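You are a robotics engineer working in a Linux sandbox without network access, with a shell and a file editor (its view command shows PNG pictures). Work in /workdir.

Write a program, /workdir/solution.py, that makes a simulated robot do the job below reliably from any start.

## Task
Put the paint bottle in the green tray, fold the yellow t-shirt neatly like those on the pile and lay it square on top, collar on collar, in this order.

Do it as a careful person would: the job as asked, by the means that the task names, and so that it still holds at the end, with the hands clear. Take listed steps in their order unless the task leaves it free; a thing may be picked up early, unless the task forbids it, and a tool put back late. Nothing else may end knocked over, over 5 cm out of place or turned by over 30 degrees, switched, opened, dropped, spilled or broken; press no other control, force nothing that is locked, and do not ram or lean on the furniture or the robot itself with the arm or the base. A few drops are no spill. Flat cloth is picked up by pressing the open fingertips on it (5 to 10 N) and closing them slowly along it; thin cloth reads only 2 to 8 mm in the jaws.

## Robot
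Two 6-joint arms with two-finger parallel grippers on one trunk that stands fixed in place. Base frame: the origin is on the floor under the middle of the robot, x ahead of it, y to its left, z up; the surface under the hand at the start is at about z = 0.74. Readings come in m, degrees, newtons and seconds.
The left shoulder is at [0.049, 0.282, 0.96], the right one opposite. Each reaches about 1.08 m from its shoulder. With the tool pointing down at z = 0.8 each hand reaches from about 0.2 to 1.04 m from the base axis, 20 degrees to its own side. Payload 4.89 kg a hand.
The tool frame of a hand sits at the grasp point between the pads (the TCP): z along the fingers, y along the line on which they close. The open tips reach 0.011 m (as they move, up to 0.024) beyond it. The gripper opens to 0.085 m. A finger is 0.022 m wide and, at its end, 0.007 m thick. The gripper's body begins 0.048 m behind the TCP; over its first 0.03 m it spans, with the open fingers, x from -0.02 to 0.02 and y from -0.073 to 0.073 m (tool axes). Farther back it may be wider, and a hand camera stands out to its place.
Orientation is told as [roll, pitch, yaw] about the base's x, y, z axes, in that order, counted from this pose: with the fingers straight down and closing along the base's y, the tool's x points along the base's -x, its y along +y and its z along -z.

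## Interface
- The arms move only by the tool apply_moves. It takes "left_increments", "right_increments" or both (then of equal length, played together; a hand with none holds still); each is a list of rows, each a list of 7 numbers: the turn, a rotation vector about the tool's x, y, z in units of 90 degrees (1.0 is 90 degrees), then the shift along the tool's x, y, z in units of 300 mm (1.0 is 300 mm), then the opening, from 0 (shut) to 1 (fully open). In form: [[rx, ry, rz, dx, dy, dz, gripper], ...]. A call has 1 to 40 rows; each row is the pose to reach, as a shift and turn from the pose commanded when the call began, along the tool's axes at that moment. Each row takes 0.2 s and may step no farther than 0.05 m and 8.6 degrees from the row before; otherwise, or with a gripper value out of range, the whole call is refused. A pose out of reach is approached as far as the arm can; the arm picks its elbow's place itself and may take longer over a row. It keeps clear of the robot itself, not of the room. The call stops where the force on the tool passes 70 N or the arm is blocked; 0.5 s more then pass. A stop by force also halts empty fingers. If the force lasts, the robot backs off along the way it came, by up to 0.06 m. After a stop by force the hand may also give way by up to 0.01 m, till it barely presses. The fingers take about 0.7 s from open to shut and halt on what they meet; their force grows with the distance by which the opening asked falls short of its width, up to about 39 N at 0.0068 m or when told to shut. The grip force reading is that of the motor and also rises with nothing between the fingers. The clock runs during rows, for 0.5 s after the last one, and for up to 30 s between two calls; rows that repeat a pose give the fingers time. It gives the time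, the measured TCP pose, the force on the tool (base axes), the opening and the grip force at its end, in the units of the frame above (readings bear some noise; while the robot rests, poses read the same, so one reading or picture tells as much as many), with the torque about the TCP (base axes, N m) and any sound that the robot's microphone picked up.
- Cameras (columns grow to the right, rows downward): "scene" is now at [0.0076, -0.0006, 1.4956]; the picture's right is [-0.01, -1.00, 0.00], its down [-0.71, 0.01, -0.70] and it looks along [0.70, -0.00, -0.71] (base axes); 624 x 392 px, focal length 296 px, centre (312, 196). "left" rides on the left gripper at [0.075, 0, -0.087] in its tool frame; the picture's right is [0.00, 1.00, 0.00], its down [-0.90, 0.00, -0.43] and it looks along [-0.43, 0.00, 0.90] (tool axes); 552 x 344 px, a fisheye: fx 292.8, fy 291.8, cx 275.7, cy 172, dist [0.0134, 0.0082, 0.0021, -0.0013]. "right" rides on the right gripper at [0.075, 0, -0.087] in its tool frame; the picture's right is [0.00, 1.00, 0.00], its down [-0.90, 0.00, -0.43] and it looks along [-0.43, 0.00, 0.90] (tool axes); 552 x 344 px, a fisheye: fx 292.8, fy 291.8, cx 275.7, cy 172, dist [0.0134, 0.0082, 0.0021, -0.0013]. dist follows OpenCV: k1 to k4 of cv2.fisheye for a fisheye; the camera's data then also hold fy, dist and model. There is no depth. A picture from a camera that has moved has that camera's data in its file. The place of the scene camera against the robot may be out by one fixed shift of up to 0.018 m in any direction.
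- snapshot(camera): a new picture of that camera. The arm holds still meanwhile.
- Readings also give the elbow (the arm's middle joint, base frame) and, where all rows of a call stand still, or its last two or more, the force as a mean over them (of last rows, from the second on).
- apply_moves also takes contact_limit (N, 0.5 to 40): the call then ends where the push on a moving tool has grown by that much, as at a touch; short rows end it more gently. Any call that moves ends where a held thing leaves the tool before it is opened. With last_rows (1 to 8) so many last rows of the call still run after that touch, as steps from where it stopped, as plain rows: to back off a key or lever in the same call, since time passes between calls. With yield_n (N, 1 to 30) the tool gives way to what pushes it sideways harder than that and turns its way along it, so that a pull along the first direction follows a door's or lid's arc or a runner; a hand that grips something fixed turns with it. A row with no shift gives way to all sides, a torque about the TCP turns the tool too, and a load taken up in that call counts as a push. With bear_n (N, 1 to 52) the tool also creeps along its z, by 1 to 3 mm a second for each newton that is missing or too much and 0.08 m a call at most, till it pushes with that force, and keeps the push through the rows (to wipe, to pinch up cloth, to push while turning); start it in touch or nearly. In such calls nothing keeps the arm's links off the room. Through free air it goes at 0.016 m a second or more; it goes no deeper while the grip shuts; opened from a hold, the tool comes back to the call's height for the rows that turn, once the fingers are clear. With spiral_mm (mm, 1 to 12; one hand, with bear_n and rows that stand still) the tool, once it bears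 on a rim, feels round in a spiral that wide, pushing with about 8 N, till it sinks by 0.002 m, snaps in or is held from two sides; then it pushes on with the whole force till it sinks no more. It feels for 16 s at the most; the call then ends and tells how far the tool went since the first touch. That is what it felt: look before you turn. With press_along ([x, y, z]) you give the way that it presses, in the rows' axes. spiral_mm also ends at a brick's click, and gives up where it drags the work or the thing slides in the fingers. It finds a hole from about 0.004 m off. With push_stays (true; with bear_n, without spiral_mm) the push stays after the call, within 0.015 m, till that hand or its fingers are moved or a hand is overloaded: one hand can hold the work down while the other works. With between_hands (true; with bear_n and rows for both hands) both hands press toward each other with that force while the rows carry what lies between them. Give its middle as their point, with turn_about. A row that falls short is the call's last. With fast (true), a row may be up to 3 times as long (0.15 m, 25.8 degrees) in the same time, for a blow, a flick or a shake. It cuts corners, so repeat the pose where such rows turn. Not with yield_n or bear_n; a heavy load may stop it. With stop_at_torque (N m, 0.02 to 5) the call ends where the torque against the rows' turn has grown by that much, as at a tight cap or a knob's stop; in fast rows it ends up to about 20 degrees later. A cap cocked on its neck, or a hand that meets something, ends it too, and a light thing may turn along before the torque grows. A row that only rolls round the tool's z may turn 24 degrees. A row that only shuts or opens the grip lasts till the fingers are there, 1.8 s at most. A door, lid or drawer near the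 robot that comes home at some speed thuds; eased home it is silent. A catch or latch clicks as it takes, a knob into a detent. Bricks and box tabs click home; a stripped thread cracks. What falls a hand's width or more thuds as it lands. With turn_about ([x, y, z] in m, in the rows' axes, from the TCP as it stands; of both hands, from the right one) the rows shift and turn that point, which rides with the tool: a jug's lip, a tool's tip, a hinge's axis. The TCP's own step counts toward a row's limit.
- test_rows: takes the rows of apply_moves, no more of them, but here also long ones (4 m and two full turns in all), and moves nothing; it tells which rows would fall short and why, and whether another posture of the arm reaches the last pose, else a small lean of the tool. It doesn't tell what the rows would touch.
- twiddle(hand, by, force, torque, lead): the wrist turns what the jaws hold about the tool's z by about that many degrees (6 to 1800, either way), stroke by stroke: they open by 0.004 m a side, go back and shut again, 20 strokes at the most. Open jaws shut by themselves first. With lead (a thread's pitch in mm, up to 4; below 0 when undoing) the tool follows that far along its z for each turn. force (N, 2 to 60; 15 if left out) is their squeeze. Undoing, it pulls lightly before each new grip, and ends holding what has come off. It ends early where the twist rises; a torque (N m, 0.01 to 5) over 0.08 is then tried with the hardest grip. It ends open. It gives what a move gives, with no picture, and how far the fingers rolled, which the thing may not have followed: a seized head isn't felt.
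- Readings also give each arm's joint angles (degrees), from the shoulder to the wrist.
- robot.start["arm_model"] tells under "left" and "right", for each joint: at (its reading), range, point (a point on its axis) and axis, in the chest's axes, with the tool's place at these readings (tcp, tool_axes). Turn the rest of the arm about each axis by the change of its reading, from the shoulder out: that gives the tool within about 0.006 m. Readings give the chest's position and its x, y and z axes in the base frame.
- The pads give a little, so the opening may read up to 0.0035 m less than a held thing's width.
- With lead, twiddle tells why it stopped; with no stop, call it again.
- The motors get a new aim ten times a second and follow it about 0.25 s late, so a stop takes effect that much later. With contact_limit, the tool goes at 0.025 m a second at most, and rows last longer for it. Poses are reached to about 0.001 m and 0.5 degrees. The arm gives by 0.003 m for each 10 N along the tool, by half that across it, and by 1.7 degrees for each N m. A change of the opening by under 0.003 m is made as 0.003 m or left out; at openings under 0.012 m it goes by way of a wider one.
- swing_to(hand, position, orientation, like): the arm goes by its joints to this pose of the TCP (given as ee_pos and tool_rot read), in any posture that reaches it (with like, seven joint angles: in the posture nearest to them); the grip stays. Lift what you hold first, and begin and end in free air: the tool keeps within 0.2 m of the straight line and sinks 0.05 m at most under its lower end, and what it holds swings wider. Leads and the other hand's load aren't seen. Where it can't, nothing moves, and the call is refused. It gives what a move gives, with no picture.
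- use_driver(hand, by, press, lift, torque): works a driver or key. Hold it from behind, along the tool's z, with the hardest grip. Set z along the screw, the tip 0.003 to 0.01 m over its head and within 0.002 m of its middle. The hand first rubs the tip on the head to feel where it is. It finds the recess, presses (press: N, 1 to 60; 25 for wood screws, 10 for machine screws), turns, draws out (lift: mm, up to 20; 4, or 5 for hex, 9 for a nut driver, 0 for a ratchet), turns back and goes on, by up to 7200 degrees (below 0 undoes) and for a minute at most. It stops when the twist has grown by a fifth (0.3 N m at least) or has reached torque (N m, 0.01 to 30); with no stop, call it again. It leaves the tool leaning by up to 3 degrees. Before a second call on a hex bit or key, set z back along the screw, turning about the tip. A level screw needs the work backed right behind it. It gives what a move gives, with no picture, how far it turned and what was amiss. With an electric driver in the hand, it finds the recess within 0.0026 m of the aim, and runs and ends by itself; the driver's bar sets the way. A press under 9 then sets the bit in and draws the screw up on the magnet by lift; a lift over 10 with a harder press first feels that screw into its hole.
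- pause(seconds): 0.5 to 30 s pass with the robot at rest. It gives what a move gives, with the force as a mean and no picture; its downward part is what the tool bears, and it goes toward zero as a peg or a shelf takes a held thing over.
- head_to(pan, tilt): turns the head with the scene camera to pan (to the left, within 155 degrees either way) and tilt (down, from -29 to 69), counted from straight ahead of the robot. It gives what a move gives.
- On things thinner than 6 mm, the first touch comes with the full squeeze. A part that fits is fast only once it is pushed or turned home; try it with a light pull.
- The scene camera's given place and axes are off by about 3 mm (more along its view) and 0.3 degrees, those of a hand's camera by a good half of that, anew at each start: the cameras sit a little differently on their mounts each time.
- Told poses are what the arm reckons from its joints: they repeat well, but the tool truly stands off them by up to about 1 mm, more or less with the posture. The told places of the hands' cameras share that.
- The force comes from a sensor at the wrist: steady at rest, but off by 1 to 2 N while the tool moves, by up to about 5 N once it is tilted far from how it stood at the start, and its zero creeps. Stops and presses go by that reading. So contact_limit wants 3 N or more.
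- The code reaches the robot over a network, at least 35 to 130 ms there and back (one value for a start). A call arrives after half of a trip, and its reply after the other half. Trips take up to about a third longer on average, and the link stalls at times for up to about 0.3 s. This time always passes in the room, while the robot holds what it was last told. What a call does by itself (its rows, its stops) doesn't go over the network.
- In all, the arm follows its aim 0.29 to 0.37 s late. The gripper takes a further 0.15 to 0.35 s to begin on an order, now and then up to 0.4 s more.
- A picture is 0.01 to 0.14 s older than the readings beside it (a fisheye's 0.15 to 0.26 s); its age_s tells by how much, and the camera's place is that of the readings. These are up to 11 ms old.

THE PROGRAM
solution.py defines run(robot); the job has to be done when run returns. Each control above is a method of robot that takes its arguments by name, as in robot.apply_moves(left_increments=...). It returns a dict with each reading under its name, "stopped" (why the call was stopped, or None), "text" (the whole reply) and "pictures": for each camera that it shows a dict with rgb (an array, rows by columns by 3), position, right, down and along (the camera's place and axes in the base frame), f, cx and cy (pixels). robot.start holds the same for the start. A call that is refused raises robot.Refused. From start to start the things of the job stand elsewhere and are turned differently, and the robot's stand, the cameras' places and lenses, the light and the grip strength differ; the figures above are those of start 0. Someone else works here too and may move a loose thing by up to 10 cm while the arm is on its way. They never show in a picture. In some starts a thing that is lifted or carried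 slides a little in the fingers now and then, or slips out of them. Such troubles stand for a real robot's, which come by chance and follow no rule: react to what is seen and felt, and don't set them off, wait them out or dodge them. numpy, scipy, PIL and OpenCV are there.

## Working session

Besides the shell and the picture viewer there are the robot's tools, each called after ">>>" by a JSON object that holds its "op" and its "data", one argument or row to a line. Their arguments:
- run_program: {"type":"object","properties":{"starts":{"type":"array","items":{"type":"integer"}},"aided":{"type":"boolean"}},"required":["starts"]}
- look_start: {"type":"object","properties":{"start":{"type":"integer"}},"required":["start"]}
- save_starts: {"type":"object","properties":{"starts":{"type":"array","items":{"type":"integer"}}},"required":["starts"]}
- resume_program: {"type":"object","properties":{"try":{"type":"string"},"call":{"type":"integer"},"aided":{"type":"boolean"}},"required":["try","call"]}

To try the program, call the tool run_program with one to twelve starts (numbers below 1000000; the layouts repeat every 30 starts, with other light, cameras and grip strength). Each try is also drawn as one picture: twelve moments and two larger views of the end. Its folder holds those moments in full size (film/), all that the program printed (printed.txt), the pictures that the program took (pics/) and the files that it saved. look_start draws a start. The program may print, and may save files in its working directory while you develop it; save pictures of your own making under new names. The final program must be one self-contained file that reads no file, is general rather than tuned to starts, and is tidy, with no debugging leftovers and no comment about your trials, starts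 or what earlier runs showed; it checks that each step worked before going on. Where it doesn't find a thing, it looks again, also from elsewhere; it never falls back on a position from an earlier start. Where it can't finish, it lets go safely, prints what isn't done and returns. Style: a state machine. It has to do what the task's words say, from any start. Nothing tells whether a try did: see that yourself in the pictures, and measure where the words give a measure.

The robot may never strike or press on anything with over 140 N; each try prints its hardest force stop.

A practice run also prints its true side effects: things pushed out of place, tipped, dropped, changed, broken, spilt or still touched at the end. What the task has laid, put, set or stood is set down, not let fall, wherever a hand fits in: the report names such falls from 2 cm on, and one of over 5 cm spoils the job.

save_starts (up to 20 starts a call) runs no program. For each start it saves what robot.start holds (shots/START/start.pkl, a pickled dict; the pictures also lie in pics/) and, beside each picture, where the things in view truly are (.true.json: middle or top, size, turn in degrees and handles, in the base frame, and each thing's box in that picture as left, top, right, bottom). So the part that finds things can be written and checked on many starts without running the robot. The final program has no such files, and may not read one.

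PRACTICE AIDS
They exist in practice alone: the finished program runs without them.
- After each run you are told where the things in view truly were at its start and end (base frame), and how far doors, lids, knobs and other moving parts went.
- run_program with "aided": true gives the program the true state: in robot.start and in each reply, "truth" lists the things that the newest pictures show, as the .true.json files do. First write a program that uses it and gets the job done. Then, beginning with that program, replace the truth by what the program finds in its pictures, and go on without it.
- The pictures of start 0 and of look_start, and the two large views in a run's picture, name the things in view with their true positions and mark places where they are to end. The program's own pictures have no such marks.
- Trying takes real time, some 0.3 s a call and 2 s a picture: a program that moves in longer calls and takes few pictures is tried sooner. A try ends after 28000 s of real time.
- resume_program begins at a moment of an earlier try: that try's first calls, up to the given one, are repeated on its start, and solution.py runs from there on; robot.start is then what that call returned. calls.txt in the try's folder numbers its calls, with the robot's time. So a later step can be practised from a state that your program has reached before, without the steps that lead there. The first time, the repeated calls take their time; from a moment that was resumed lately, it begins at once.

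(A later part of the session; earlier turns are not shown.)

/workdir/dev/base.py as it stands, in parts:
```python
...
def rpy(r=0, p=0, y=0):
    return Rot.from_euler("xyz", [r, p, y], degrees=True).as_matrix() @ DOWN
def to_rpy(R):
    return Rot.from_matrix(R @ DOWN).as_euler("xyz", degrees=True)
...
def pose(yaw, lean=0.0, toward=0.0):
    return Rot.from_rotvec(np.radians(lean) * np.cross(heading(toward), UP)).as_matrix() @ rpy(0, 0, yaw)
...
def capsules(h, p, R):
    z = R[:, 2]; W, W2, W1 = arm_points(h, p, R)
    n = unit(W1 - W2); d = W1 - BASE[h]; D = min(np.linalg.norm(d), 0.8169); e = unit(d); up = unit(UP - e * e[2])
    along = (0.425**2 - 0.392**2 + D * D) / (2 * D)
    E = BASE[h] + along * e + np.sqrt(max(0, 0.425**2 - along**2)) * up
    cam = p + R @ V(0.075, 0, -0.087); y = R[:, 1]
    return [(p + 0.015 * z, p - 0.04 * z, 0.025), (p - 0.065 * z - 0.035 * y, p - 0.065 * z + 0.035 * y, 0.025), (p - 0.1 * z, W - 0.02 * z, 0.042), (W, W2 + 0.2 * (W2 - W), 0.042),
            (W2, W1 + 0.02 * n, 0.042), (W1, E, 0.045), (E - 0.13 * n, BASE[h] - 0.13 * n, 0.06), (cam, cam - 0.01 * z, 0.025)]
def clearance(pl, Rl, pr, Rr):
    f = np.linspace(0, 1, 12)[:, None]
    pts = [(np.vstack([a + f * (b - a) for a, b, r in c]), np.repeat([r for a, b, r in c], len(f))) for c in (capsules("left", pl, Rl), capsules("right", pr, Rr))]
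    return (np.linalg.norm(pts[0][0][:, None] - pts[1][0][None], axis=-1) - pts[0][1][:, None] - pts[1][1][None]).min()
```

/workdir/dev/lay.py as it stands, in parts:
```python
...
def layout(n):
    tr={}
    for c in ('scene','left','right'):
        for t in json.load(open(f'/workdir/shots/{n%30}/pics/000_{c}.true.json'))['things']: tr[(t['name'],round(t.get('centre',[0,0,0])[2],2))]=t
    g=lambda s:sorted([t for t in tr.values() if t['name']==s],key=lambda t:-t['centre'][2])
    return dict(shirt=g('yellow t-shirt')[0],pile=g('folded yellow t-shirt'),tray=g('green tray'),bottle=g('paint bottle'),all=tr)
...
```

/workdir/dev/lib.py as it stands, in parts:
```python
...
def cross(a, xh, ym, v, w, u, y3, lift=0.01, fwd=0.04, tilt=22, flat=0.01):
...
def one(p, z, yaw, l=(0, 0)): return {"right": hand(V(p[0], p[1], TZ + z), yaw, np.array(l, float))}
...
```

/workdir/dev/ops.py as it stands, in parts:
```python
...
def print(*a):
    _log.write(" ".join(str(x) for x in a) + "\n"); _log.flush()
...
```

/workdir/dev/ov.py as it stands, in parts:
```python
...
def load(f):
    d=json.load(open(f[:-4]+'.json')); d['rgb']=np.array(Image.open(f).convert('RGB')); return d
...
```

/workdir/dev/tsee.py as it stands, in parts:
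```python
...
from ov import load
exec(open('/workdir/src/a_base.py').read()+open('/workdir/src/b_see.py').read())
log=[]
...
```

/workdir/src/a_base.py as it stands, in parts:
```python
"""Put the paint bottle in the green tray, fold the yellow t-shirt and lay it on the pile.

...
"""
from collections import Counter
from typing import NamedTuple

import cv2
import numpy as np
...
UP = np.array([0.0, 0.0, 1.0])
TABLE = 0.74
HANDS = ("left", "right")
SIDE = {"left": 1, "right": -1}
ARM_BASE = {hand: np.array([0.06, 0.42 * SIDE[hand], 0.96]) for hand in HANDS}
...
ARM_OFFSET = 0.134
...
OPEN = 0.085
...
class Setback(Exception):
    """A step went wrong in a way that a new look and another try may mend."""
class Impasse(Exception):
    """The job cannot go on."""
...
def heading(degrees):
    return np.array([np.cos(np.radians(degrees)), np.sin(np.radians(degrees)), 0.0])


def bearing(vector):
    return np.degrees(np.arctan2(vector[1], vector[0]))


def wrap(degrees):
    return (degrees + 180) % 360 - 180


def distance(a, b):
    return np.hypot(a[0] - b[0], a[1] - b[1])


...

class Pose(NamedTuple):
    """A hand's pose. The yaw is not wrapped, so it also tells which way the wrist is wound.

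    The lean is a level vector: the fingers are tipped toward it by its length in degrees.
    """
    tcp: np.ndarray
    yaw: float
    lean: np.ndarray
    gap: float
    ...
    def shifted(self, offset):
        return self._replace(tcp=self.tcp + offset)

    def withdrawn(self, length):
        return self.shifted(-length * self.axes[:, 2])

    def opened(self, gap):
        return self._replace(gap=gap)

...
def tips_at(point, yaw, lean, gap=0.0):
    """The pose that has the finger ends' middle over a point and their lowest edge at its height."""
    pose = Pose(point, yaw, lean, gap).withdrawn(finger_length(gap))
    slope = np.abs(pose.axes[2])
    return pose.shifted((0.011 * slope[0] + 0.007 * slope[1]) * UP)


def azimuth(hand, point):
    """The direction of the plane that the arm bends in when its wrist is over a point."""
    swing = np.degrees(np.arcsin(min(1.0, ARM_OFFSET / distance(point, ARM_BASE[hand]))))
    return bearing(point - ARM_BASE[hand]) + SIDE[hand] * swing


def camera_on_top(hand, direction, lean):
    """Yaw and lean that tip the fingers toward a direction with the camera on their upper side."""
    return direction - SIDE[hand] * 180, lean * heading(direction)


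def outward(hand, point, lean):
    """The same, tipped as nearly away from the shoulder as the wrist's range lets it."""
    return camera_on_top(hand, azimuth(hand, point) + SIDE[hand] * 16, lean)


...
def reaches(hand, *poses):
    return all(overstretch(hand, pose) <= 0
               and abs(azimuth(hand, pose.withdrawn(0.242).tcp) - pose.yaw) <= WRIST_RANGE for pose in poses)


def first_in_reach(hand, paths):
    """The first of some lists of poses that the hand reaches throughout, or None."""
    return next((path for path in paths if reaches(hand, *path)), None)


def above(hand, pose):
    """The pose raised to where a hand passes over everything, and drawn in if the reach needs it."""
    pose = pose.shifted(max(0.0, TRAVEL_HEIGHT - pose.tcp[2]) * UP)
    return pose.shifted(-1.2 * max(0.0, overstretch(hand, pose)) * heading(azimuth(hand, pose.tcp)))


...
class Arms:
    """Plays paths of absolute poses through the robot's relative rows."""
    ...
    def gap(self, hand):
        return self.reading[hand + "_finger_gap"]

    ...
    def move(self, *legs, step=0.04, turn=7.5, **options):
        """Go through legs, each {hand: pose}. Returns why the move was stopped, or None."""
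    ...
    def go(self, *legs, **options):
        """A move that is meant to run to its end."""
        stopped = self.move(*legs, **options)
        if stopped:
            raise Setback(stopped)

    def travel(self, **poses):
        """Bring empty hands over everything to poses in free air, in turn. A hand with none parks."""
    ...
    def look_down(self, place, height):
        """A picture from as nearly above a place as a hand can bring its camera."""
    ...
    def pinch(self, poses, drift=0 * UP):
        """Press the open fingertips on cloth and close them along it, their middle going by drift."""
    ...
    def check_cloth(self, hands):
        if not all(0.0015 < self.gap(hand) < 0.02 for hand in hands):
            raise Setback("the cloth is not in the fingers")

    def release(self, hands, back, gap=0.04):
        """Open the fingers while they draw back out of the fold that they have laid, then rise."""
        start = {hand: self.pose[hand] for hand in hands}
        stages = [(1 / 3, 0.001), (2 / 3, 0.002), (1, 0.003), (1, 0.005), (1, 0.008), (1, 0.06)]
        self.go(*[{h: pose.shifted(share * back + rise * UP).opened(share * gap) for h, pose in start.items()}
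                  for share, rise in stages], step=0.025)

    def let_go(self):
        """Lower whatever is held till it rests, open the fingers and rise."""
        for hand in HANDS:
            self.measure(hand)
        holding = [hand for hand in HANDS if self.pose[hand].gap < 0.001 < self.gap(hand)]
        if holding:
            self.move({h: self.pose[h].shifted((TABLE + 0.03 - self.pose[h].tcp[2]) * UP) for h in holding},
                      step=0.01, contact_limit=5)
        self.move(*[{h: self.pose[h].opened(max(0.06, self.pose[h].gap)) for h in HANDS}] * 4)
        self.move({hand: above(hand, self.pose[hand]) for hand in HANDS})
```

View /workdir/pics/o.png

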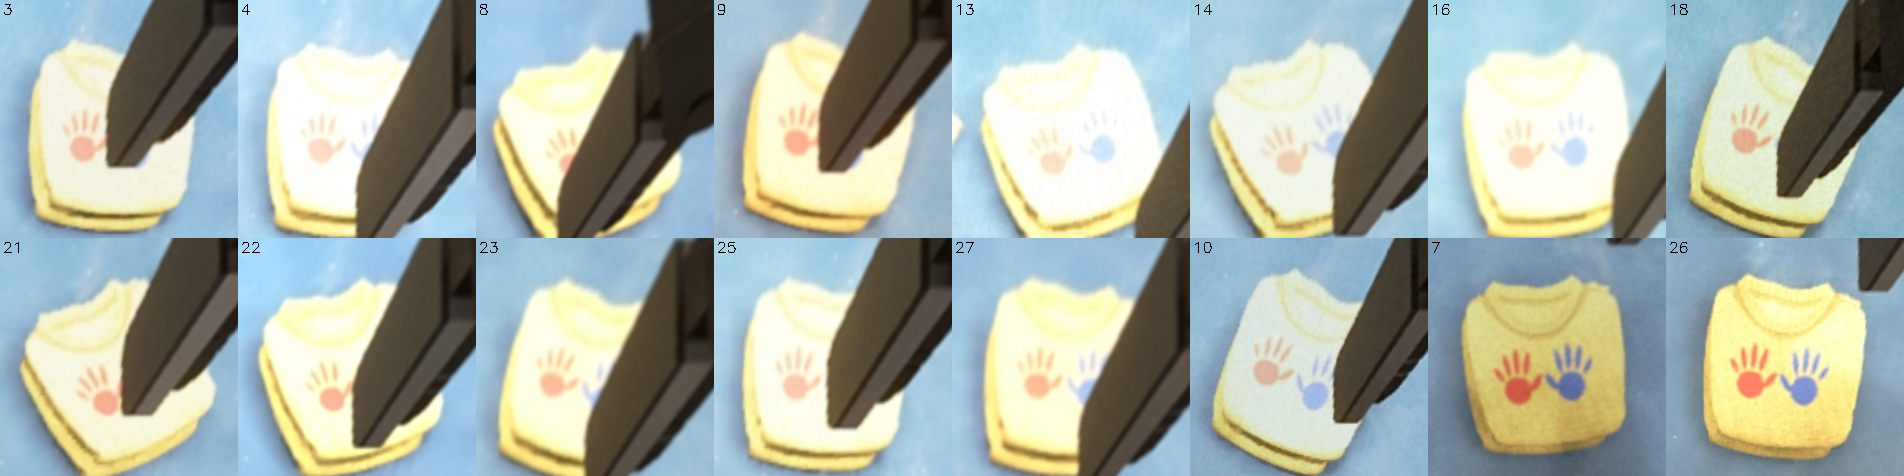

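```bash
cd /workdir && python3 - <<'EOF'
s=open('src/a_base.py').read()
s=s.replace('''from collections import Counter
from typing import NamedTuple
''','''from collections import Counter
from dataclasses import dataclass
from typing import NamedTuple
''')
i=s.index('def distance(a, b):'); j=s.index('class Pose(NamedTuple):')
s=s[:i]+'''@dataclass(frozen=True, order=True)
class Place:
    """A frame on the table: u runs along its yaw, v to the left of that."""
    x: float
    y: float
    yaw: float

    def at(self, u=0.0, v=0.0, height=0.0):
        origin = np.array([self.x, self.y, TABLE + height])
        return origin + u * heading(self.yaw) + v * heading(self.yaw + 90)

    def moved(self, u=0.0, v=0.0):
        return Place(*self.at(u, v)[:2], self.yaw)

    def facing(self, yaw):
        return Place(self.x, self.y, wrap(yaw))

    def local(self, other):
        offset = other.at() - self.at()
        return offset @ heading(self.yaw), offset @ heading(self.yaw + 90)

    def distance(self, other):
        return np.hypot(*self.local(other))

    def lean(self, degrees, toward=0.0):
        return degrees * heading(self.yaw + toward)


'''+s[j:]
s=s.replace('''    swing = np.degrees(np.arcsin(min(1.0, ARM_OFFSET / distance(point, ARM_BASE[hand]))))
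    return bearing(point - ARM_BASE[hand]) + SIDE[hand] * swing''','''    way = point - ARM_BASE[hand]
    return bearing(way) + SIDE[hand] * np.degrees(np.arcsin(min(1.0, ARM_OFFSET / np.hypot(*way[:2]))))''')
open('src/a_base.py','w').write(s)
EOF
cat > src/b_see.py <<'EOF'
# ------------------------------------------------------------------------------------ perception

def mirrored(half, middle=0.0):
    return np.array(half + [(u, -v) for u, v in reversed(half)]) - (middle, 0.0)


# Outlines as (u, v) about their middles. The hem lies HEM before the shirt's middle.
HEM = 0.178
SLEEVE_END = 0.215
COLLAR = [(0.345, 0.055), (0.356, 0.047), (0.343, 0.025)]
SHIRT = mirrored([(0.0, 0.135), (0.204, 0.135), (0.19, 0.172), (0.266, SLEEVE_END), (0.336, 0.08)] + COLLAR, HEM)
STRIP = mirrored([(0.0, 0.078), (0.337, 0.073)] + COLLAR, HEM)
PACKET = mirrored([(-0.086, 0.068), (-0.074, 0.079), (0.064, 0.081), (0.078, 0.066)])
TRAY = mirrored([(-0.075, 0.055), (0.075, 0.055)])

# How high the outlines of the folded things lie.
PACKET_LEVEL, PILE_LEVEL, STACK_LEVEL = 0.012, 0.033, 0.048

# The bottle's parts from the foot up: heights and radii at both ends, and whether the part is red.
BOTTLE_RADIUS = 0.019
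BOTTLE_PARTS = [((0.0, 0.012), (0.019, 0.019), True), ((0.012, 0.061), (0.0195, 0.0195), False),
                ((0.061, 0.066), (0.019, 0.019), True), ((0.066, 0.082), (0.019, 0.013), True),
                ((0.082, 0.1), (0.013, 0.013), False)]


@dataclass(frozen=True, order=True)
class Bottle(Place):
    """The bottle's middle; if it lies, the yaw points to its cap."""
    upright: bool


@dataclass(frozen=True, order=True)
class Folded(Place):
    """The middle of a folded shirt, with the yaw toward its collar, its size and its print."""
    length: float
    width: float
    mark: Place


def project(picture, points):
    """Where points lie in a picture of a hand's fisheye camera."""
    offset = points - np.array(picture["position"])
    x, y, z = (offset @ np.array(picture[axis]) for axis in ("right", "down", "along"))
    radius = np.hypot(x, y) + 1e-9
    angle = np.arctan2(radius, z)
    scale = angle * np.polyval([*picture["dist"][::-1], 1.0], angle ** 2) / radius
    column = picture["cx"] + picture["f"] * x * scale
    row = picture["cy"] + picture["fy"] * y * scale
    return (column - 0.5).astype(np.float32), (row - 0.5).astype(np.float32)


class TopView:
    """A picture redrawn on a square of a level plane, with rows along u and columns along v."""

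    def __init__(self, picture, place, half, height, pixel=0.002):
        self.place, self.height, self.pixel, self.middle = place, height, pixel, int(round(half / pixel))
        steps = (np.arange(2 * self.middle + 1) - self.middle) * pixel
        self.u, self.v = np.meshgrid(steps, steps, indexing="ij")
        points = place.at(self.u[..., None], self.v[..., None], height)
        smooth = cv2.GaussianBlur(np.asarray(picture["rgb"], np.float32), (0, 0), 0.7)
        red, green, blue = cv2.split(cv2.remap(smooth, *project(picture, points), cv2.INTER_LINEAR))
        self.warmth, self.blueness = red - green, blue - red
        self.redness = np.maximum(0, red - 2 * green + np.minimum(green, blue))
        self.green = (green > red + 25) & (green > blue + 15)
        self.table = (blue > red + 12) & (blue > 60) & ~self.green
        light = np.median(blue[self.table]) if self.table.any() else 150
        self.cloth = (red > blue - 4) & (red > 0.9 * green) & (green > 0.78 * red) & (red > 0.7 * light)

    def spot(self, row, column):
        return self.place.moved((row - self.middle) * self.pixel, (column - self.middle) * self.pixel)

    def fill(self, points, half):
        """A mask of the given half width in pixels with a polygon of (u, v) about its middle."""
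        corners = np.round((points[:, ::-1] / self.pixel + half) * 16).astype(np.int32)
        return cv2.fillPoly(np.zeros((2 * half + 1,) * 2, np.uint8), [corners], 1, shift=4)

    def peak(self, evidence, template, allowed=True):
        response = cv2.filter2D(evidence, -1, template, borderType=cv2.BORDER_CONSTANT) * allowed
        row, column = np.unravel_index(np.argmax(response), response.shape)
        return float(response[row, column]), self.spot(row, column)

    def match(self, inside, outline, yaws, slack, allowed=True):
        """Fit an outline to the border between a mask and the table. Gives (score up to 1, place)."""
        evidence = inside.astype(np.float32) - self.table
        half = int((np.linalg.norm(outline, axis=1).max() + 3 * slack) / self.pixel)

        def attempt(yaw):
            turn = Rotation.from_euler("z", yaw - self.place.yaw, degrees=True).as_matrix()[:2, :2]
            mask = self.fill(outline @ turn.T, half)
            depth = (cv2.distanceTransform(mask, cv2.DIST_L2, 5)
                     - cv2.distanceTransform(1 - mask, cv2.DIST_L2, 5)) * self.pixel / slack
            template = depth * np.exp(-depth ** 2 / 2)
            score, spot = self.peak(evidence, template / np.abs(template).sum(), allowed)
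            return score, spot.facing(yaw)

        coarse = max(attempt(yaw) for yaw in yaws)[1].yaw
        near = [attempt(coarse + turn) for turn in range(-5, 6)]
        curve = np.polyfit(range(-5, 6), [score for score, _ in near], 2)
        return attempt(coarse + np.clip(-curve[1] / (2 * curve[0]), -5, 5)) if curve[0] < 0 else max(near)

    def cloth_border(self):
        """The u and v of the border of the largest patch of cloth."""
        mask = cv2.morphologyEx(self.cloth.astype(np.uint8), cv2.MORPH_OPEN, np.ones((5, 5)))
        borders = cv2.findContours(mask, cv2.RETR_EXTERNAL, cv2.CHAIN_APPROX_NONE)[0]
        columns, rows = max(borders, key=cv2.contourArea)[:, 0].T
        return self.u[rows, columns], self.v[rows, columns]


def below_camera(picture):
    return Place(*picture["position"][:2], 0.0)


def find_spread(picture, outline, height, slack):
    """The middle of the flat shirt or of the strip, with the yaw toward the collar."""
    view = TopView(picture, below_camera(picture), 0.6, height, 0.004)
    rough = view.match(view.cloth, outline, range(0, 360, 6), 0.013)[1]
    view = TopView(picture, rough, 0.28, height)
    score, place = view.match(view.cloth, outline, [rough.yaw], slack)
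    return place if score > 0.6 else None


def find_print(picture, near, height):
    """The middle between the red and the blue hand, with the yaw toward the collar."""
    view = TopView(picture, near, 0.07, height, 0.001)
    on_cloth = cv2.morphologyEx(view.cloth.astype(np.uint8), cv2.MORPH_CLOSE, np.ones((41, 41))) > 0
    palm = cv2.getStructuringElement(cv2.MORPH_ELLIPSE, (23, 23)).astype(np.float32)
    central = on_cloth & (np.hypot(view.u, view.v) < 0.062)
    (red_score, red), (blue_score, blue) = (view.peak(tint, palm / palm.sum(), central)
                                            for tint in (view.warmth, view.blueness))
    if min(red_score, blue_score) < 12 or not 0.035 < red.distance(blue) < 0.065:
        return None
    return Place(*(red.at() + blue.at())[:2] / 2, wrap(bearing(red.at() - blue.at()) - 90))


def find_folded(picture, height, not_at=None):
    view = TopView(picture, below_camera(picture), 0.62, height, 0.004)
    allowed = True
    if not_at:
        u, v = view.place.local(not_at)
        allowed = np.hypot(view.u - u, view.v - v) > 0.13
    rough = view.match(view.cloth, PACKET, range(0, 180, 6), 0.013, allowed)[1]
    mark = find_print(picture, rough, height + 0.008)
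    if mark is None:
        return None
    view = TopView(picture, rough.facing(mark.yaw), 0.14, height, 0.001)
    score, place = view.match(view.cloth, PACKET, mark.yaw + np.arange(-12, 13, 4), 0.011)
    if score < 0.55:
        return None
    u, v = TopView(picture, place, 0.14, height, 0.001).cloth_border()
    fold, collar = u[np.abs(v) < 0.02].min(), u.max()
    return Folded(*place.at((fold + collar) / 2)[:2], place.yaw, collar - fold, np.ptp(v), mark)


def find_tray(picture, least=0.6):
    """The tray's middle, with the yaw along its long side."""
    view = TopView(picture, below_camera(picture), 0.6, 0.014, 0.003)
    score, tray = view.match(view.green, TRAY, range(0, 180, 8), 0.008)
    return tray if score > least else None


def bottle_parts(picture, bottle, height):
    """The outlines of the bottle's parts as seen on a level plane, farthest first."""
    camera = np.array(picture["position"])
    along, across = (UP, heading(bottle.yaw)) if bottle.upright else (heading(bottle.yaw), UP)
    foot = bottle.at() if bottle.upright else bottle.at(-0.05, 0, BOTTLE_RADIUS)
    angles = np.linspace(0, 2 * np.pi, 20, endpoint=False)[:, None]
    ring = np.cos(angles) * across + np.sin(angles) * np.cross(along, across)
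    parts = []
    for ends, radii, red in BOTTLE_PARTS:
        rays = np.vstack([foot + end * along + radius * ring for end, radius in zip(ends, radii)]) - camera
        flat = camera + rays * (TABLE + height - camera[2]) / rays[:, 2:] - bottle.at()
        hull = cv2.convexHull(flat[:, :2].astype(np.float32))[:, 0]
        parts.append((np.linalg.norm(rays.mean(axis=0)), hull, red))
    return [part[1:] for part in sorted(parts, key=lambda part: -part[0])]


def match_bottle(picture, view, guess):
    """Shift a guess to where the view's red fits the bottle's best. Gives (correlation, bottle)."""
    half = int(0.07 / view.pixel)
    template = np.zeros((2 * half + 1,) * 2, np.float32)
    for hull, red in bottle_parts(picture, guess, view.height):
        template[view.fill(hull, half) > 0] = red
    response = cv2.matchTemplate(view.redness, cv2.GaussianBlur(template, (0, 0), 1.0), cv2.TM_CCOEFF_NORMED)
    row, column = np.unravel_index(np.argmax(response), response.shape)
    spot = view.spot(row + half, column + half)
    return float(response[row, column]), Bottle(spot.x, spot.y, guess.yaw, guess.upright)


def find_bottle(picture):
    """Try a standing and a lying bottle at each red patch of about the right size."""
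    view = TopView(picture, below_camera(picture), 0.5, 0.04)
    patches = cv2.dilate((view.redness > 55).astype(np.uint8), np.ones((7, 7)))
    _, _, stats, middles = cv2.connectedComponentsWithStats(patches)
    fits = [(0.0, None)]
    for area, (column, row) in zip(stats[1:, cv2.CC_STAT_AREA], middles[1:]):
        if 100 < area < 2500:
            spot = view.spot(row, column)
            for upright, height, yaws in ((True, 0.06, [0]), (False, BOTTLE_RADIUS, range(-180, 180, 10))):
                wide = TopView(picture, spot, 0.12, height)
                rough = max(match_bottle(picture, wide, Bottle(spot.x, spot.y, yaw, upright)) for yaw in yaws)[1]
                fits.append(match_bottle(picture, TopView(picture, rough.facing(0), 0.08, height, 0.001), rough))
    score, bottle = max(fits, key=lambda fit: fit[0])
    return bottle if score > 0.8 else None


EOF
cat > src/c_job.py <<'EOF'
# ---------------------------------------------------------------------------------------- paths

GRIP_HEIGHT = 0.065
TRAY_FLOOR = 0.004
CARRY_LOW, CARRY_OVER_RIM = 0.025, 0.04

# For each hand: how far from the hem it holds, the fold lines to the right and left of the
# shirt's middle there, and the way it leans to keep clear of the other hand.
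SIDE_FOLDS = {"left": (0.018, 0.071, 0.084, -45), "right": (0.316, 0.074, 0.078, 15)}
SIDE_DRIFT = (-0.02, -0.015)

# The cross fold: where the hands pinch and how widely, and how high and far they take the cloth.
HALF_U, HALF_V, HALF_GAP = 0.17, 0.046, 0.065
HALF_SLIDE, HALF_LIFT, HALF_FORTH, HALF_BACK = 0.0, 0.10, 0.02, 0.17

# The packet passes this far beside the pile's middle, and then behind the pile.
LANE = 0.19
BERTHS = (0.24, 0.23, 0.22, 0.21, 0.2, 0.195)
LANE_PRESS = 0.0

DRAW_BITE, DRAW_GAP, DRAW_HEIGHT = 0.03, 0.046, 0.108


def bottle_hold(hand, place, lean, height=0.0):
    """The pose that holds the upright bottle with its foot at a height over a place."""
    point = place.at(height=GRIP_HEIGHT + height)
    return Pose(point, *outward(hand, point, lean), 0.0)


def bottle_carrier(bottle, goals):
    """The hand and lean that take the bottle to the first goal that can be reached, and that goal."""
    for goal in goals:
        for lean in (25, 35, 45, 55):
            for hand in ("right", "left"):
                if reaches(hand, *(bottle_hold(hand, place, lean, CARRY_OVER_RIM) for place in (bottle, goal))):
                    return hand, lean, goal
    raise Impasse("the paint bottle is out of reach")


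def righting_paths(hand, bottle):
    """Grips and goals for a lying bottle: to stand it up, or else to turn its cap toward the arm."""
    point, away = bottle.at(height=0.024), azimuth(hand, bottle.at())
    to_foot = away + wrap(bottle.yaw + 180 - away)
    for winding in (180, -180):
        if abs(to_foot - away) < 70:
            yield [Pose(point, to_foot + winding, 45 * heading(to_foot), 0.0),
                   Pose(bottle.at(height=0.052), away, 45 * heading(away), 0.0)]
    turn = away + 30 * np.sign(to_foot - away) - to_foot
    for winding in (0, 180, -180):
        yield [Pose(point, to_foot + winding, 0 * UP, 0.0), Pose(point, to_foot + winding + turn, 0 * UP, 0.0)]


def side_path(hand, shirt, shift, lean):
    """Pinch on the right fold line, hang the shirt, lay its left flap down and turn it over that.

    The right flap hangs below the fingers and so ends up underneath as well.
    """
    u, right, left, toward = SIDE_FOLDS[hand]
    hem = shirt.moved(-HEM)
    first, last = hem.lean(lean), hem.lean(30, toward)
    crease = shift + left
    hang = crease - (SLEEVE_END - left) - 0.04
    top, width = 0.212 + right, right + left - 0.024
    points = [(hang, top - 0.02), (hang - 0.005, top), (hang + 0.01, top - 0.022), (crease + 0.012, width + 0.003)]
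    points += [(crease - (width + 0.005) * np.sin(angle), 0.012 + (width - 0.012) * np.cos(angle))
               for angle in np.radians(np.arange(10, 91, 10))]
    return [tips_at(hem.at(u, -right, 0.004), hem.yaw, first, 0.04),
            tips_at(hem.at(u, 0.01 - right, 0.06), hem.yaw, 0.6 * first + 0.4 * last),
            tips_at(hem.at(u, 0.03 - right, 0.15), hem.yaw, last),
            *(tips_at(hem.at(u + SIDE_DRIFT[0], v, height), hem.yaw, last) for v, height in points)]


def side_paths(shirt, bottle, pile):
    """Both hands' paths and the strip's place, with room beside it for the cross fold."""
    least, most = shirt.local(pile)[1] + 0.26, shirt.local(bottle)[1] - 0.24
    wanted = np.clip(0.0, least - SIDE_DRIFT[1], most - SIDE_DRIFT[1])
    for shift in wanted + np.array(sorted(np.arange(-0.1, 0.05, 0.01), key=abs)):
        strip = shirt.moved(SIDE_DRIFT[0], SIDE_DRIFT[1] + shift)
        for lean in range(8, 33, 2):
            paths = {"left": side_path("left", shirt, shift, max(8, lean - 6)),
                     "right": side_path("right", shirt, shift, lean)}
            if all(reaches(hand, *paths[hand], *half_path(hand, strip)) for hand in HANDS):
                return paths, strip
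    raise Impasse("the t-shirt is out of reach")


def half_path(hand, strip):
    """Pinch halfway along the strip, lift it and lay the collar half back over the lower one."""
    hem, v, yaw = strip.moved(-HEM), HALF_V * SIDE[hand], strip.yaw - 90 * SIDE[hand]
    inward = strip.lean(28, -90 * SIDE[hand])
    start = HALF_U + HALF_SLIDE
    end = start + HALF_FORTH - HALF_BACK
    points = [(start, 0.006, 14)] * bool(HALF_SLIDE) + [
        (start, 0.05, 14), (start + 0.3 * HALF_FORTH, HALF_LIFT, 18), (start + HALF_FORTH, HALF_LIFT, 18),
        (end + HALF_LIFT + 0.01, HALF_LIFT - 0.005, 22), (end + 0.025, 0.04, 22), (end, 0.018, 22)]
    return [tips_at(hem.at(HALF_U - 0.03, 0.1 * SIDE[hand], 0.12), yaw, inward, HALF_GAP),
            tips_at(hem.at(HALF_U, v, 0.004), yaw, inward, HALF_GAP),
            *(tips_at(hem.at(u, v, height), yaw, inward + strip.lean(lean)) for u, height, lean in points)]


def slide_path(places, u=0.0, most_lean=44):
    """The open right hand on the packet at each of its places, turning with it; None if out of reach."""
    def path(lean, aside):
        turn = azimuth("right", places[-1].at(u)) - aside - places[-1].yaw
        return [tips_at(place.at(u, 0, 0.006), *camera_on_top("right", place.yaw + turn, lean), OPEN)
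                for place in places]

    return first_in_reach("right", (path(lean, aside) for lean in range(26, most_lean + 1, 2)
                                    for aside in range(12, 60, 4)))


def draw_path(packet, pile, most_lean=26):
    """Pinch the packet's fold and draw it up on the pile, high enough not to drag the pile along."""
    fold = packet.moved(DRAW_BITE - packet.length / 2)
    end = DRAW_BITE - 0.01 - packet.length / 2

    def path(lean):
        poses = [(fold.at(0, 0, 0.025), max(15, lean + 2)), (fold.at(-0.01, 0, 0.8 * DRAW_HEIGHT), 30),
                 (pile.at(0.12, 0, DRAW_HEIGHT), 30), (pile.at(0, 0, DRAW_HEIGHT), 30),
                 (pile.at(end + 0.02, 0, 0.072), 30), (pile.at(end, 0, 0.058), 45)]
        return [tips_at(fold.at(-DRAW_GAP / 2, 0, 0.004), fold.yaw + 90, fold.lean(lean), DRAW_GAP),
                *(tips_at(point, pile.yaw + 90, pile.lean(tilt)) for point, tilt in poses)]

    return first_in_reach("right", map(path, range(8, most_lean + 1, 2)))


def berths(pile, packet):
    """How far behind the pile's middle the packet turns into the lane, and where it stops."""
    def drawable(u):
        there = replace(packet, **vars(pile.moved(u)))
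        return slide_path([there], most_lean=38) and draw_path(there, pile, most_lean=16)

    stop = next(filter(drawable, BERTHS[:-2]), BERTHS[-3])
    entry = next((u for u in BERTHS if u <= stop and slide_path([pile.moved(u, LANE)], most_lean=38)), BERTHS[-1])
    return entry, stop


# ------------------------------------------------------------------------------------------ job

TABLE_VIEWS = [Place(0.8, y, 0.0) for y in (-0.1, -0.45, 0.25, -0.7, 0.5)]
MOST_VISITS = 7


class Job:
    """Each state is a method that returns the next state, or None when the job is done."""

    def __init__(self, robot):
        self.arms = Arms(robot)
        self.not_done = ["put the paint bottle in the tray", "fold the t-shirt", "lay the t-shirt on the pile"]
        self.seen = {}
        self.finders = {
            "paint bottle": (find_bottle, 0.3),
            "tray": (find_tray, 0.3),
            "flat t-shirt": (lambda picture: find_spread(picture, SHIRT, 0.004, 0.008), 0.47),
            "strip": (lambda picture: find_spread(picture, STRIP, 0.01, 0.011), 0.47),
            "packet": (lambda picture: find_folded(picture, PACKET_LEVEL, self.seen["pile"]), 0.32),
            "pile": (lambda picture: find_folded(picture, PILE_LEVEL, self.seen.get("packet")), 0.34),
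            "stack": (lambda picture: find_folded(picture, STACK_LEVEL), 0.36)}

    def locate(self, name):
        """Look from above where a thing is expected, then from around there, then all along the table."""
        find, height = self.finders[name]
        near = self.seen[name].facing(0)
        for place in [near, near.moved(0.02, 0.08), near.moved(-0.06, -0.08), *TABLE_VIEWS]:
            found = find(self.arms.look_down(place, height if place is near else height + 0.07))
            if found and found.distance(place) > 0.035:
                found = find(self.arms.look_down(found, height)) or found
            if found:
                self.seen[name] = found
                return found
        raise Impasse(f"no {name} was found")

    def survey(self):
        missing = ["paint bottle", "tray", "flat t-shirt", "pile"]
        for height in (0.47, 0.36):
            for place in TABLE_VIEWS:
                picture = self.arms.look_down(place, height)
                self.seen.update({name: self.finders[name][0](picture) for name in missing})
                missing = [name for name in missing if self.seen[name] is None]
                if not missing:
                    return self.move_bottle
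        raise Impasse(f"no {' and no '.join(missing)} was found")

    # The bottle

    def bottle_in_tray(self):
        tray, bottle = self.locate("tray"), self.locate("paint bottle")
        u, v = tray.local(bottle)
        return bottle.upright and abs(u) < 0.055 and abs(v) < 0.035

    def move_bottle(self):
        if self.bottle_in_tray():
            self.not_done.pop(0)
            return self.fold_sides
        tray, bottle = self.seen["tray"], self.seen["paint bottle"]
        if not bottle.upright:
            return self.right_bottle
        halfway = bottle.moved(*np.divide(bottle.local(tray), 2))
        hand, lean, goal = bottle_carrier(bottle, [tray, halfway])
        self.grip_bottle(hand, bottle_hold(hand, bottle, lean))
        self.carry(hand, bottle_hold(hand, bottle, lean, CARRY_LOW))
        if goal is tray:
            self.seen["paint bottle"] = goal = self.carry_over_tray(hand, lean)
        else:
            self.carry(hand, bottle_hold(hand, goal, lean, CARRY_LOW))
        self.set_down(hand, bottle_hold(hand, goal, lean, TRAY_FLOOR))
        return self.move_bottle

    def right_bottle(self):
        bottle = self.seen["paint bottle"]
        hand = "left" if bottle.y > 0 else "right"
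        path = first_in_reach(hand, righting_paths(hand, bottle))
        if path is None:
            raise Impasse("the paint bottle lies out of reach")
        grip, goal = path
        self.grip_bottle(hand, grip)
        self.carry(hand, grip.shifted((goal.tcp[2] - grip.tcp[2] + 0.02) * UP), goal.shifted(0.02 * UP))
        self.set_down(hand, goal)
        return self.move_bottle

    def grip_bottle(self, hand, grip):
        """Look once more from close by, then come in along the fingers and close them."""
        self.arms.travel(**{hand: grip.opened(OPEN).withdrawn(0.11)})
        bottle = find_bottle(self.arms.picture(hand))
        if bottle and bottle.distance(self.seen["paint bottle"]) > 0.012:
            self.seen["paint bottle"] = bottle
            raise Setback("the paint bottle is no longer where it was")
        self.arms.go({hand: grip.opened(OPEN)}, step=0.01, contact_limit=7)
        self.carry(hand, grip)

    def carry(self, hand, *poses, **options):
        stopped = self.arms.move(*({hand: pose} for pose in poses), **{"step": 0.03, **options})
        self.seen["paint bottle"] = Place(*self.arms.pose[hand].tcp[:2], 0.0)
        if stopped and "contact_limit" not in options or not 0.022 < self.arms.gap(hand) < 0.045:
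            raise Setback(stopped or "the paint bottle is not in the fingers")

    def carry_over_tray(self, hand, lean):
        """Carry the bottle low, so that it stays standing if it slips, and follow the tray by sight."""
        tray = self.seen["tray"]
        short = tray.facing(bearing(self.arms.pose[hand].tcp - tray.at()))
        short = short.moved(min(0.14, short.distance(self.seen["paint bottle"])))
        self.carry(hand, bottle_hold(hand, short, lean, CARRY_LOW), bottle_hold(hand, short, lean, CARRY_OVER_RIM))
        for _ in range(4):
            tray = self.seen["tray"] = find_tray(self.arms.picture(hand), least=0.35) or tray
            if tray.distance(self.seen["paint bottle"]) < 0.012:
                break
            if not reaches(hand, bottle_hold(hand, tray, lean, CARRY_OVER_RIM)):
                raise Setback("the tray is out of this hand's reach")
            self.carry(hand, bottle_hold(hand, tray, lean, CARRY_OVER_RIM))
        return self.seen["paint bottle"]

    def set_down(self, hand, pose):
        self.carry(hand, pose.shifted(-0.006 * UP), step=0.003, contact_limit=4)
        resting = self.arms.pose[hand]
        self.arms.go({hand: resting.opened(0.045)}, {hand: resting.opened(0.075)},
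                     {hand: resting.opened(0.075).withdrawn(0.11)})

    # The shirt

    def follow(self, paths, step):
        """Take cloth that the hands hold along their paths together."""
        self.arms.go(*(dict(zip(paths, poses)) for poses in zip(*paths.values())), step=step)
        self.arms.check_cloth(paths)

    def fold_sides(self):
        shirt = self.locate("flat t-shirt")
        paths, self.seen["strip"] = side_paths(shirt, self.seen["paint bottle"], self.seen["pile"])
        grips = {hand: path.pop(0) for hand, path in paths.items()}
        hover = {hand: grip._replace(lean=grip.lean + shirt.lean(5)).shifted(0.1 * UP) for hand, grip in grips.items()}
        self.arms.travel(right=hover["right"], left=hover["left"].shifted(shirt.at(-0.05, 0.03) - shirt.at()))
        self.arms.pinch(grips)
        self.follow(paths, 0.025)
        self.arms.release(HANDS, -0.0225 * heading(shirt.yaw + 90), 0.045)
        return self.fold_in_half

    def fold_in_half(self):
        strip = self.locate("strip")
        paths = {hand: half_path(hand, strip) for hand in ("right", "left")}
        self.arms.travel(**{hand: path.pop(0) for hand, path in paths.items()})
        self.arms.pinch({hand: path.pop(0) for hand, path in paths.items()})
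        self.follow(paths, 0.025)
        self.arms.release(HANDS, -0.02 * heading(strip.yaw) + 0.007 * UP)
        self.seen["packet"] = strip.moved(HALF_SLIDE + HALF_FORTH - HALF_BACK + 0.05)
        return self.check_fold

    def check_fold(self):
        packet, pile = self.locate("packet"), self.locate("pile")
        if max(abs(packet.length - pile.length), abs(packet.width - pile.width)) < 0.03:
            self.not_done.pop(0)
        return self.slide_packet

    def slide_packet(self):
        """Slide the packet past the pile's side and in behind its collar end."""
        pile, packet = self.seen["pile"], self.locate("packet")
        entry, stop = berths(pile, packet)
        u, v = pile.local(packet)
        if abs(v) < 0.015 and -0.012 < u - stop < 0.02 and abs(wrap(packet.yaw - pile.yaw)) < 7:
            return self.stack_packet
        if v < 0.1:
            places, press = [packet, pile.moved(stop)], 0.0
        elif u > entry - 0.03:
            places, press = [packet, pile.moved(entry, v), pile.moved(stop)], 0.0
        else:
            places, press = [packet, pile.moved(entry, LANE)], LANE_PRESS
        path = slide_path(places, press) or slide_path(places) or slide_path(places, -0.03)
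        if path is None:
            raise Impasse("the place behind the pile is out of reach")
        self.arms.travel(right=path[0].shifted(0.06 * UP))
        self.arms.press({"right": path[0]})
        sunk = self.arms.pose["right"].tcp - path[0].tcp - 0.003 * UP
        self.seen["packet"] = places[-1]
        self.arms.go(*({"right": pose.shifted(sunk)} for pose in path[1:]), step=0.015, turn=4)
        return self.slide_packet

    def stack_packet(self):
        packet, pile = self.seen["packet"], self.locate("pile")
        path = draw_path(packet, pile)
        if path is None:
            raise Impasse("the packet is out of reach")
        self.arms.travel(right=above("right", path[0].shifted(0.07 * UP)))
        self.arms.pinch({"right": path.pop(0)}, (DRAW_GAP / 2 - 0.002) * heading(packet.yaw))
        self.follow({"right": path}, 0.015)
        self.arms.release(["right"], -0.026 * heading(pile.yaw) + 0.012 * UP)
        self.seen["stack"] = pile
        return self.check_stack

    def check_stack(self):
        stack, pile, packet = self.locate("stack"), self.seen["pile"], self.seen["packet"]
        off = np.subtract(stack.local(stack.mark), packet.local(packet.mark))
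        excess = max(abs(stack.length - pile.length), abs(stack.width - pile.width))
        if excess > 0.03 or np.abs(off).max() > 0.015:
            raise Impasse("the t-shirt does not lie square on the pile")
        self.not_done.pop()
        return None


def run(robot):
    job = Job(robot)
    state, visits = job.survey, Counter()
    try:
        while state:
            visits[state] += 1
            if visits[state] > MOST_VISITS:
                raise Impasse(f"{state.__name__} keeps failing")
            try:
                state = state()
            except Setback as setback:
                print(f"Trying again: {setback}")
                job.arms.let_go()
    except (Impasse, robot.Refused) as reason:
        print(f"Giving up: {reason}")
        job.arms.let_go()
    job.arms.travel()
    print("Not done: " + "; ".join(job.not_done) if job.not_done else "Done.")
EOF
sed -i 's/^from dataclasses import dataclass$/from dataclasses import dataclass, replace/' src/a_base.py
cat src/a_base.py src/b_see.py src/c_job.py > /tmp/s.py && python3 -c "exec(open('/tmp/s.py').read())" && wc -l /tmp/s.py
```

```text
858 /tmp/s.py
```

```bash
cd /workdir && cat > dev/fake2.py <<'EOF'
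import sys,pickle,json,traceback,io,contextlib
sys.path.insert(0,'/workdir/dev')
import numpy as np
from scipy.spatial.transform import Rotation as Rot
import base
from lay import layout
SRC=''.join(open(f'/workdir/src/{f}.py').read() for f in ('a_base','b_see','c_job'))
H=base.HANDS
def fk(m,q):
    R=np.eye(3); t=np.zeros(3); ax=[]; pt=[]
    for a,p,d in zip(m['axis'],m['point'],np.radians(q-np.array(m['at']))):
        a=np.array(a); p=np.array(p); ax.append(R@a); pt.append(R@p+t)
        r=Rot.from_rotvec(a*d).as_matrix(); t=t+R@(p-r@p); R=R@r
    P=R@np.array(m['tcp'])+t
    J=np.array([np.r_[np.cross(a,P-p),a*0.3] for a,p in zip(ax,pt)]).T
    return P+[0,0,0.96],R@np.array(m['tool_axes']).T,J
def ik(m,q,p,R):
    rg=np.array(m['range'])
    for _ in range(12):
        P,Q,J=fk(m,q); e=np.r_[p-P,0.3*Rot.from_matrix(R@Q.T).as_rotvec()]
        if np.linalg.norm(e)<2e-4: break
        q=np.clip(q+np.degrees(J.T@np.linalg.solve(J@J.T+1e-5*np.eye(6),e)),rg[:,0],rg[:,1])
    return q,np.linalg.norm(e)
def where(): return '>'.join(f.name for f in traceback.extract_stack() if f.filename=='sol' and f.name not in('run','go','move'))
class Fake:
    class Refused(Exception): pass
    def __init__(s,n):
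        s.start=pickle.load(open(f'/workdir/shots/{n%30}/start.pkl','rb')); s.n=0; s.cur=dict(s.start); s.t=0; s.obst={}; s.msgs=[]
        s.p={h:np.array(s.start[h+'_ee_pos']) for h in H}; s.R={h:base.rpy(*s.start[h+'_tool_rot']) for h in H}
        s.q={h:np.array(s.start[h+'_joint angles']) for h in H}
    def pause(s,seconds): s.t+=seconds; return s.cur
    def snapshot(s,camera): s.t+=1; return dict(s.cur,pictures={camera:{}})
    def apply_moves(s,**kw):
        s.n+=1; rows={h:kw[h+'_increments'] for h in H if h+'_increments' in kw}; p0=dict(s.p); R0=dict(s.R); bad={}; w=where()
        def note(k,v):
            if k not in bad or v>bad[k]: bad[k]=round(float(v),3)
        s.cur=dict(s.cur,stopped=None)
        for k in range(len(next(iter(rows.values())))):
            for h,r in rows.items():
                p=p0[h]+R0[h]@np.array(r[k][3:6])*0.3; R=R0[h]@Rot.from_rotvec(np.array(r[k][:3])*np.pi/2).as_matrix()
                assert np.linalg.norm(p-s.p[h])<=0.05 and np.degrees(Rot.from_matrix(s.R[h].T@R).magnitude())<=8.6,(s.n,k,h)
                s.p[h],s.R[h]=p,R; s.q[h],e=ik(s.start['arm_model'][h],s.q[h],p,R)
                if e>0.001: note('ik_'+h,e)
                if abs(s.q[h][6])>173: note('j7_'+h,abs(s.q[h][6]))
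                g=r[k][6]*0.085; s.cur[h+'_finger_gap']=max(g,0.037 if 'bottle' in w else 0.004)
                caps=base.capsules(h,p,R); f=np.linspace(0,1,10)[:,None]
                for i,(a,b,rad) in enumerate(caps):
                    P=a+f*(b-a)
                    if i and (P[:,2].min()-rad<0.75): note(f'table_{h}{i}',0.74-P[:,2].min()+rad)
                    if 'bottle' in s.obst and ('bottle' not in w or 'locate' in w):
                        c=s.obst['bottle']; d=np.hypot(np.maximum(0,np.hypot(*(P[:,:2]-c).T)-0.019),np.maximum(0,P[:,2]-0.844)).min()-rad
                        if d<0.02: note(f'bottle_{h}{i}',-d)
                    if i:
                        c,psi=s.obst['pile']; L=(P[:,:2]-c)@np.array([base.heading(psi)[:2],base.heading(psi+90)[:2]]).T
                        d=np.linalg.norm(np.maximum(0,np.c_[abs(L)-[0.089,0.082],P[:,2]-0.78]),axis=1).min()-rad
                        if d<0.008: note(f'pile_{h}{i}',-d)
            c=base.clearance(s.p['left'],s.R['left'],s.p['right'],s.R['right'])
            if c<0.03: note('arms',-c)
            s.t+=0.2
        s.t+=0.5
        if bad: s.msgs.append(f'  {s.n} {w} {bad}')
        for h in H: s.cur[h+'_ee_pos']=s.p[h].round(4).tolist(); s.cur[h+'_tool_rot']=base.to_rpy(s.R[h]).round(2).tolist(); s.cur[h+'_joint angles']=s.q[h].tolist()
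        return s.cur
def go(n,lying=None):
    G={'__name__':'sol'}; import types; mod=types.ModuleType('sol'); sys.modules['sol']=mod; G=mod.__dict__; exec(compile(SRC,'sol','exec'),G)
    L=layout(n); f=Fake(n); Place,Folded,Bottle=G['Place'],G['Folded'],G['Bottle']
    s=L['shirt']; x0=s['own_corners'][0][0]; yc=s['centre'][1]
    P=L['pile'][0] if L['pile'] else dict(centre=[x0+0.2,yc-0.4],yaw=-90)
    psi=G['wrap'](P['yaw']+90); f.obst['pile']=(np.array(P['centre'][:2]),psi); f.obst['bottle']=np.array(L['bottle'][0]['centre'][:2])
    T=L['tray'][0] if L['tray'] else dict(centre=[x0+0.1,yc+0.25],yaw=0)
    fold=lambda p: Folded(p.x,p.y,p.yaw,0.175,0.163,p)
    init=G['Job'].__init__; info=[]
    def new(j,robot):
        init(j,robot)
        def bottle(p):
            b=j.seen.get('paint bottle'); c=(b.x,b.y) if b else L['bottle'][0]['centre'][:2]; f.obst['bottle']=np.array(c); return Bottle(*c,0,True)
        F={'paint bottle':bottle,'tray':lambda p,least=0:Place(*T['centre'][:2],0),'flat t-shirt':lambda p:Place(x0+.178,yc,0),'strip':lambda p:j.seen['strip'],
           'packet':lambda p:fold(j.seen['packet']),'pile':lambda p:fold(Place(*P['centre'][:2],psi)),'stack':lambda p:fold(j.seen['stack'])}
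        j.finders={k:(F[k],v[1]) for k,v in j.finders.items()}; G['find_bottle']=bottle; G['find_tray']=F['tray']
    G['Job'].__init__=new
    def spy(name,fmt):
        o=G[name]
        def w(*a,**k):
            r=o(*a,**k)
            if r and 'berths' not in [x.name for x in traceback.extract_stack()]: info.append(fmt(r,*a))
            return r
        G[name]=w
    ln=lambda p:'%.0f'%np.linalg.norm(p.lean)
    spy('bottle_carrier',lambda r,*a:f'B {r[0][0]}{r[1]}'); spy('side_paths',lambda r,*a:'shift %.3f lean %s'%(r[1].y-yc+.015,ln(r[0]['right'][0])))
    spy('berths',lambda r,*a:str(r)); spy('slide_path',lambda r,*a:f'slide{a[1:]} {ln(r[0])}'); spy('draw_path',lambda r,*a:'draw '+ln(r[0]))
    out=io.StringIO()
    with contextlib.redirect_stdout(out): G['run'](f)
    return '\n'.join([f'{n} t={f.t:.0f} calls={f.n} '+' | '.join(dict.fromkeys(info))+' | '+out.getvalue().strip()]+f.msgs)
if __name__=='__main__':
    from multiprocessing import Pool
    with Pool(4) as p:
        for r in p.imap(go,map(int,sys.argv[1:])): print(r)
EOF
nproc; time python3 dev/fake2.py 4 27 16 19
```

```text
2
4 t=197 calls=52 B r25 | shift -0.000 lean 10 | (0.24, 0.24) | slide(0.0,) 26 | draw 8 | Done.
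27 t=175 calls=51 B r25 | shift -0.012 lean 8 | (0.195, 0.21) | slide(0.0,) 42 | slide(-0.03,) 32 | draw 16 | Done.
16 t=198 calls=52 B l25 | shift -0.050 lean 20 | (0.22, 0.23) | slide(0.0,) 36 | slide(0.0,) 44 | draw 10 | Done.
  48 stack_packet>pinch {'ik_right': 0.036}
19 t=196 calls=52 B r25 | shift -0.021 lean 14 | (0.24, 0.24) | slide(0.0,) 26 | draw 8 | Done.
real	0m5.718s
user	0m10.371s
sys	0m0.082s
```

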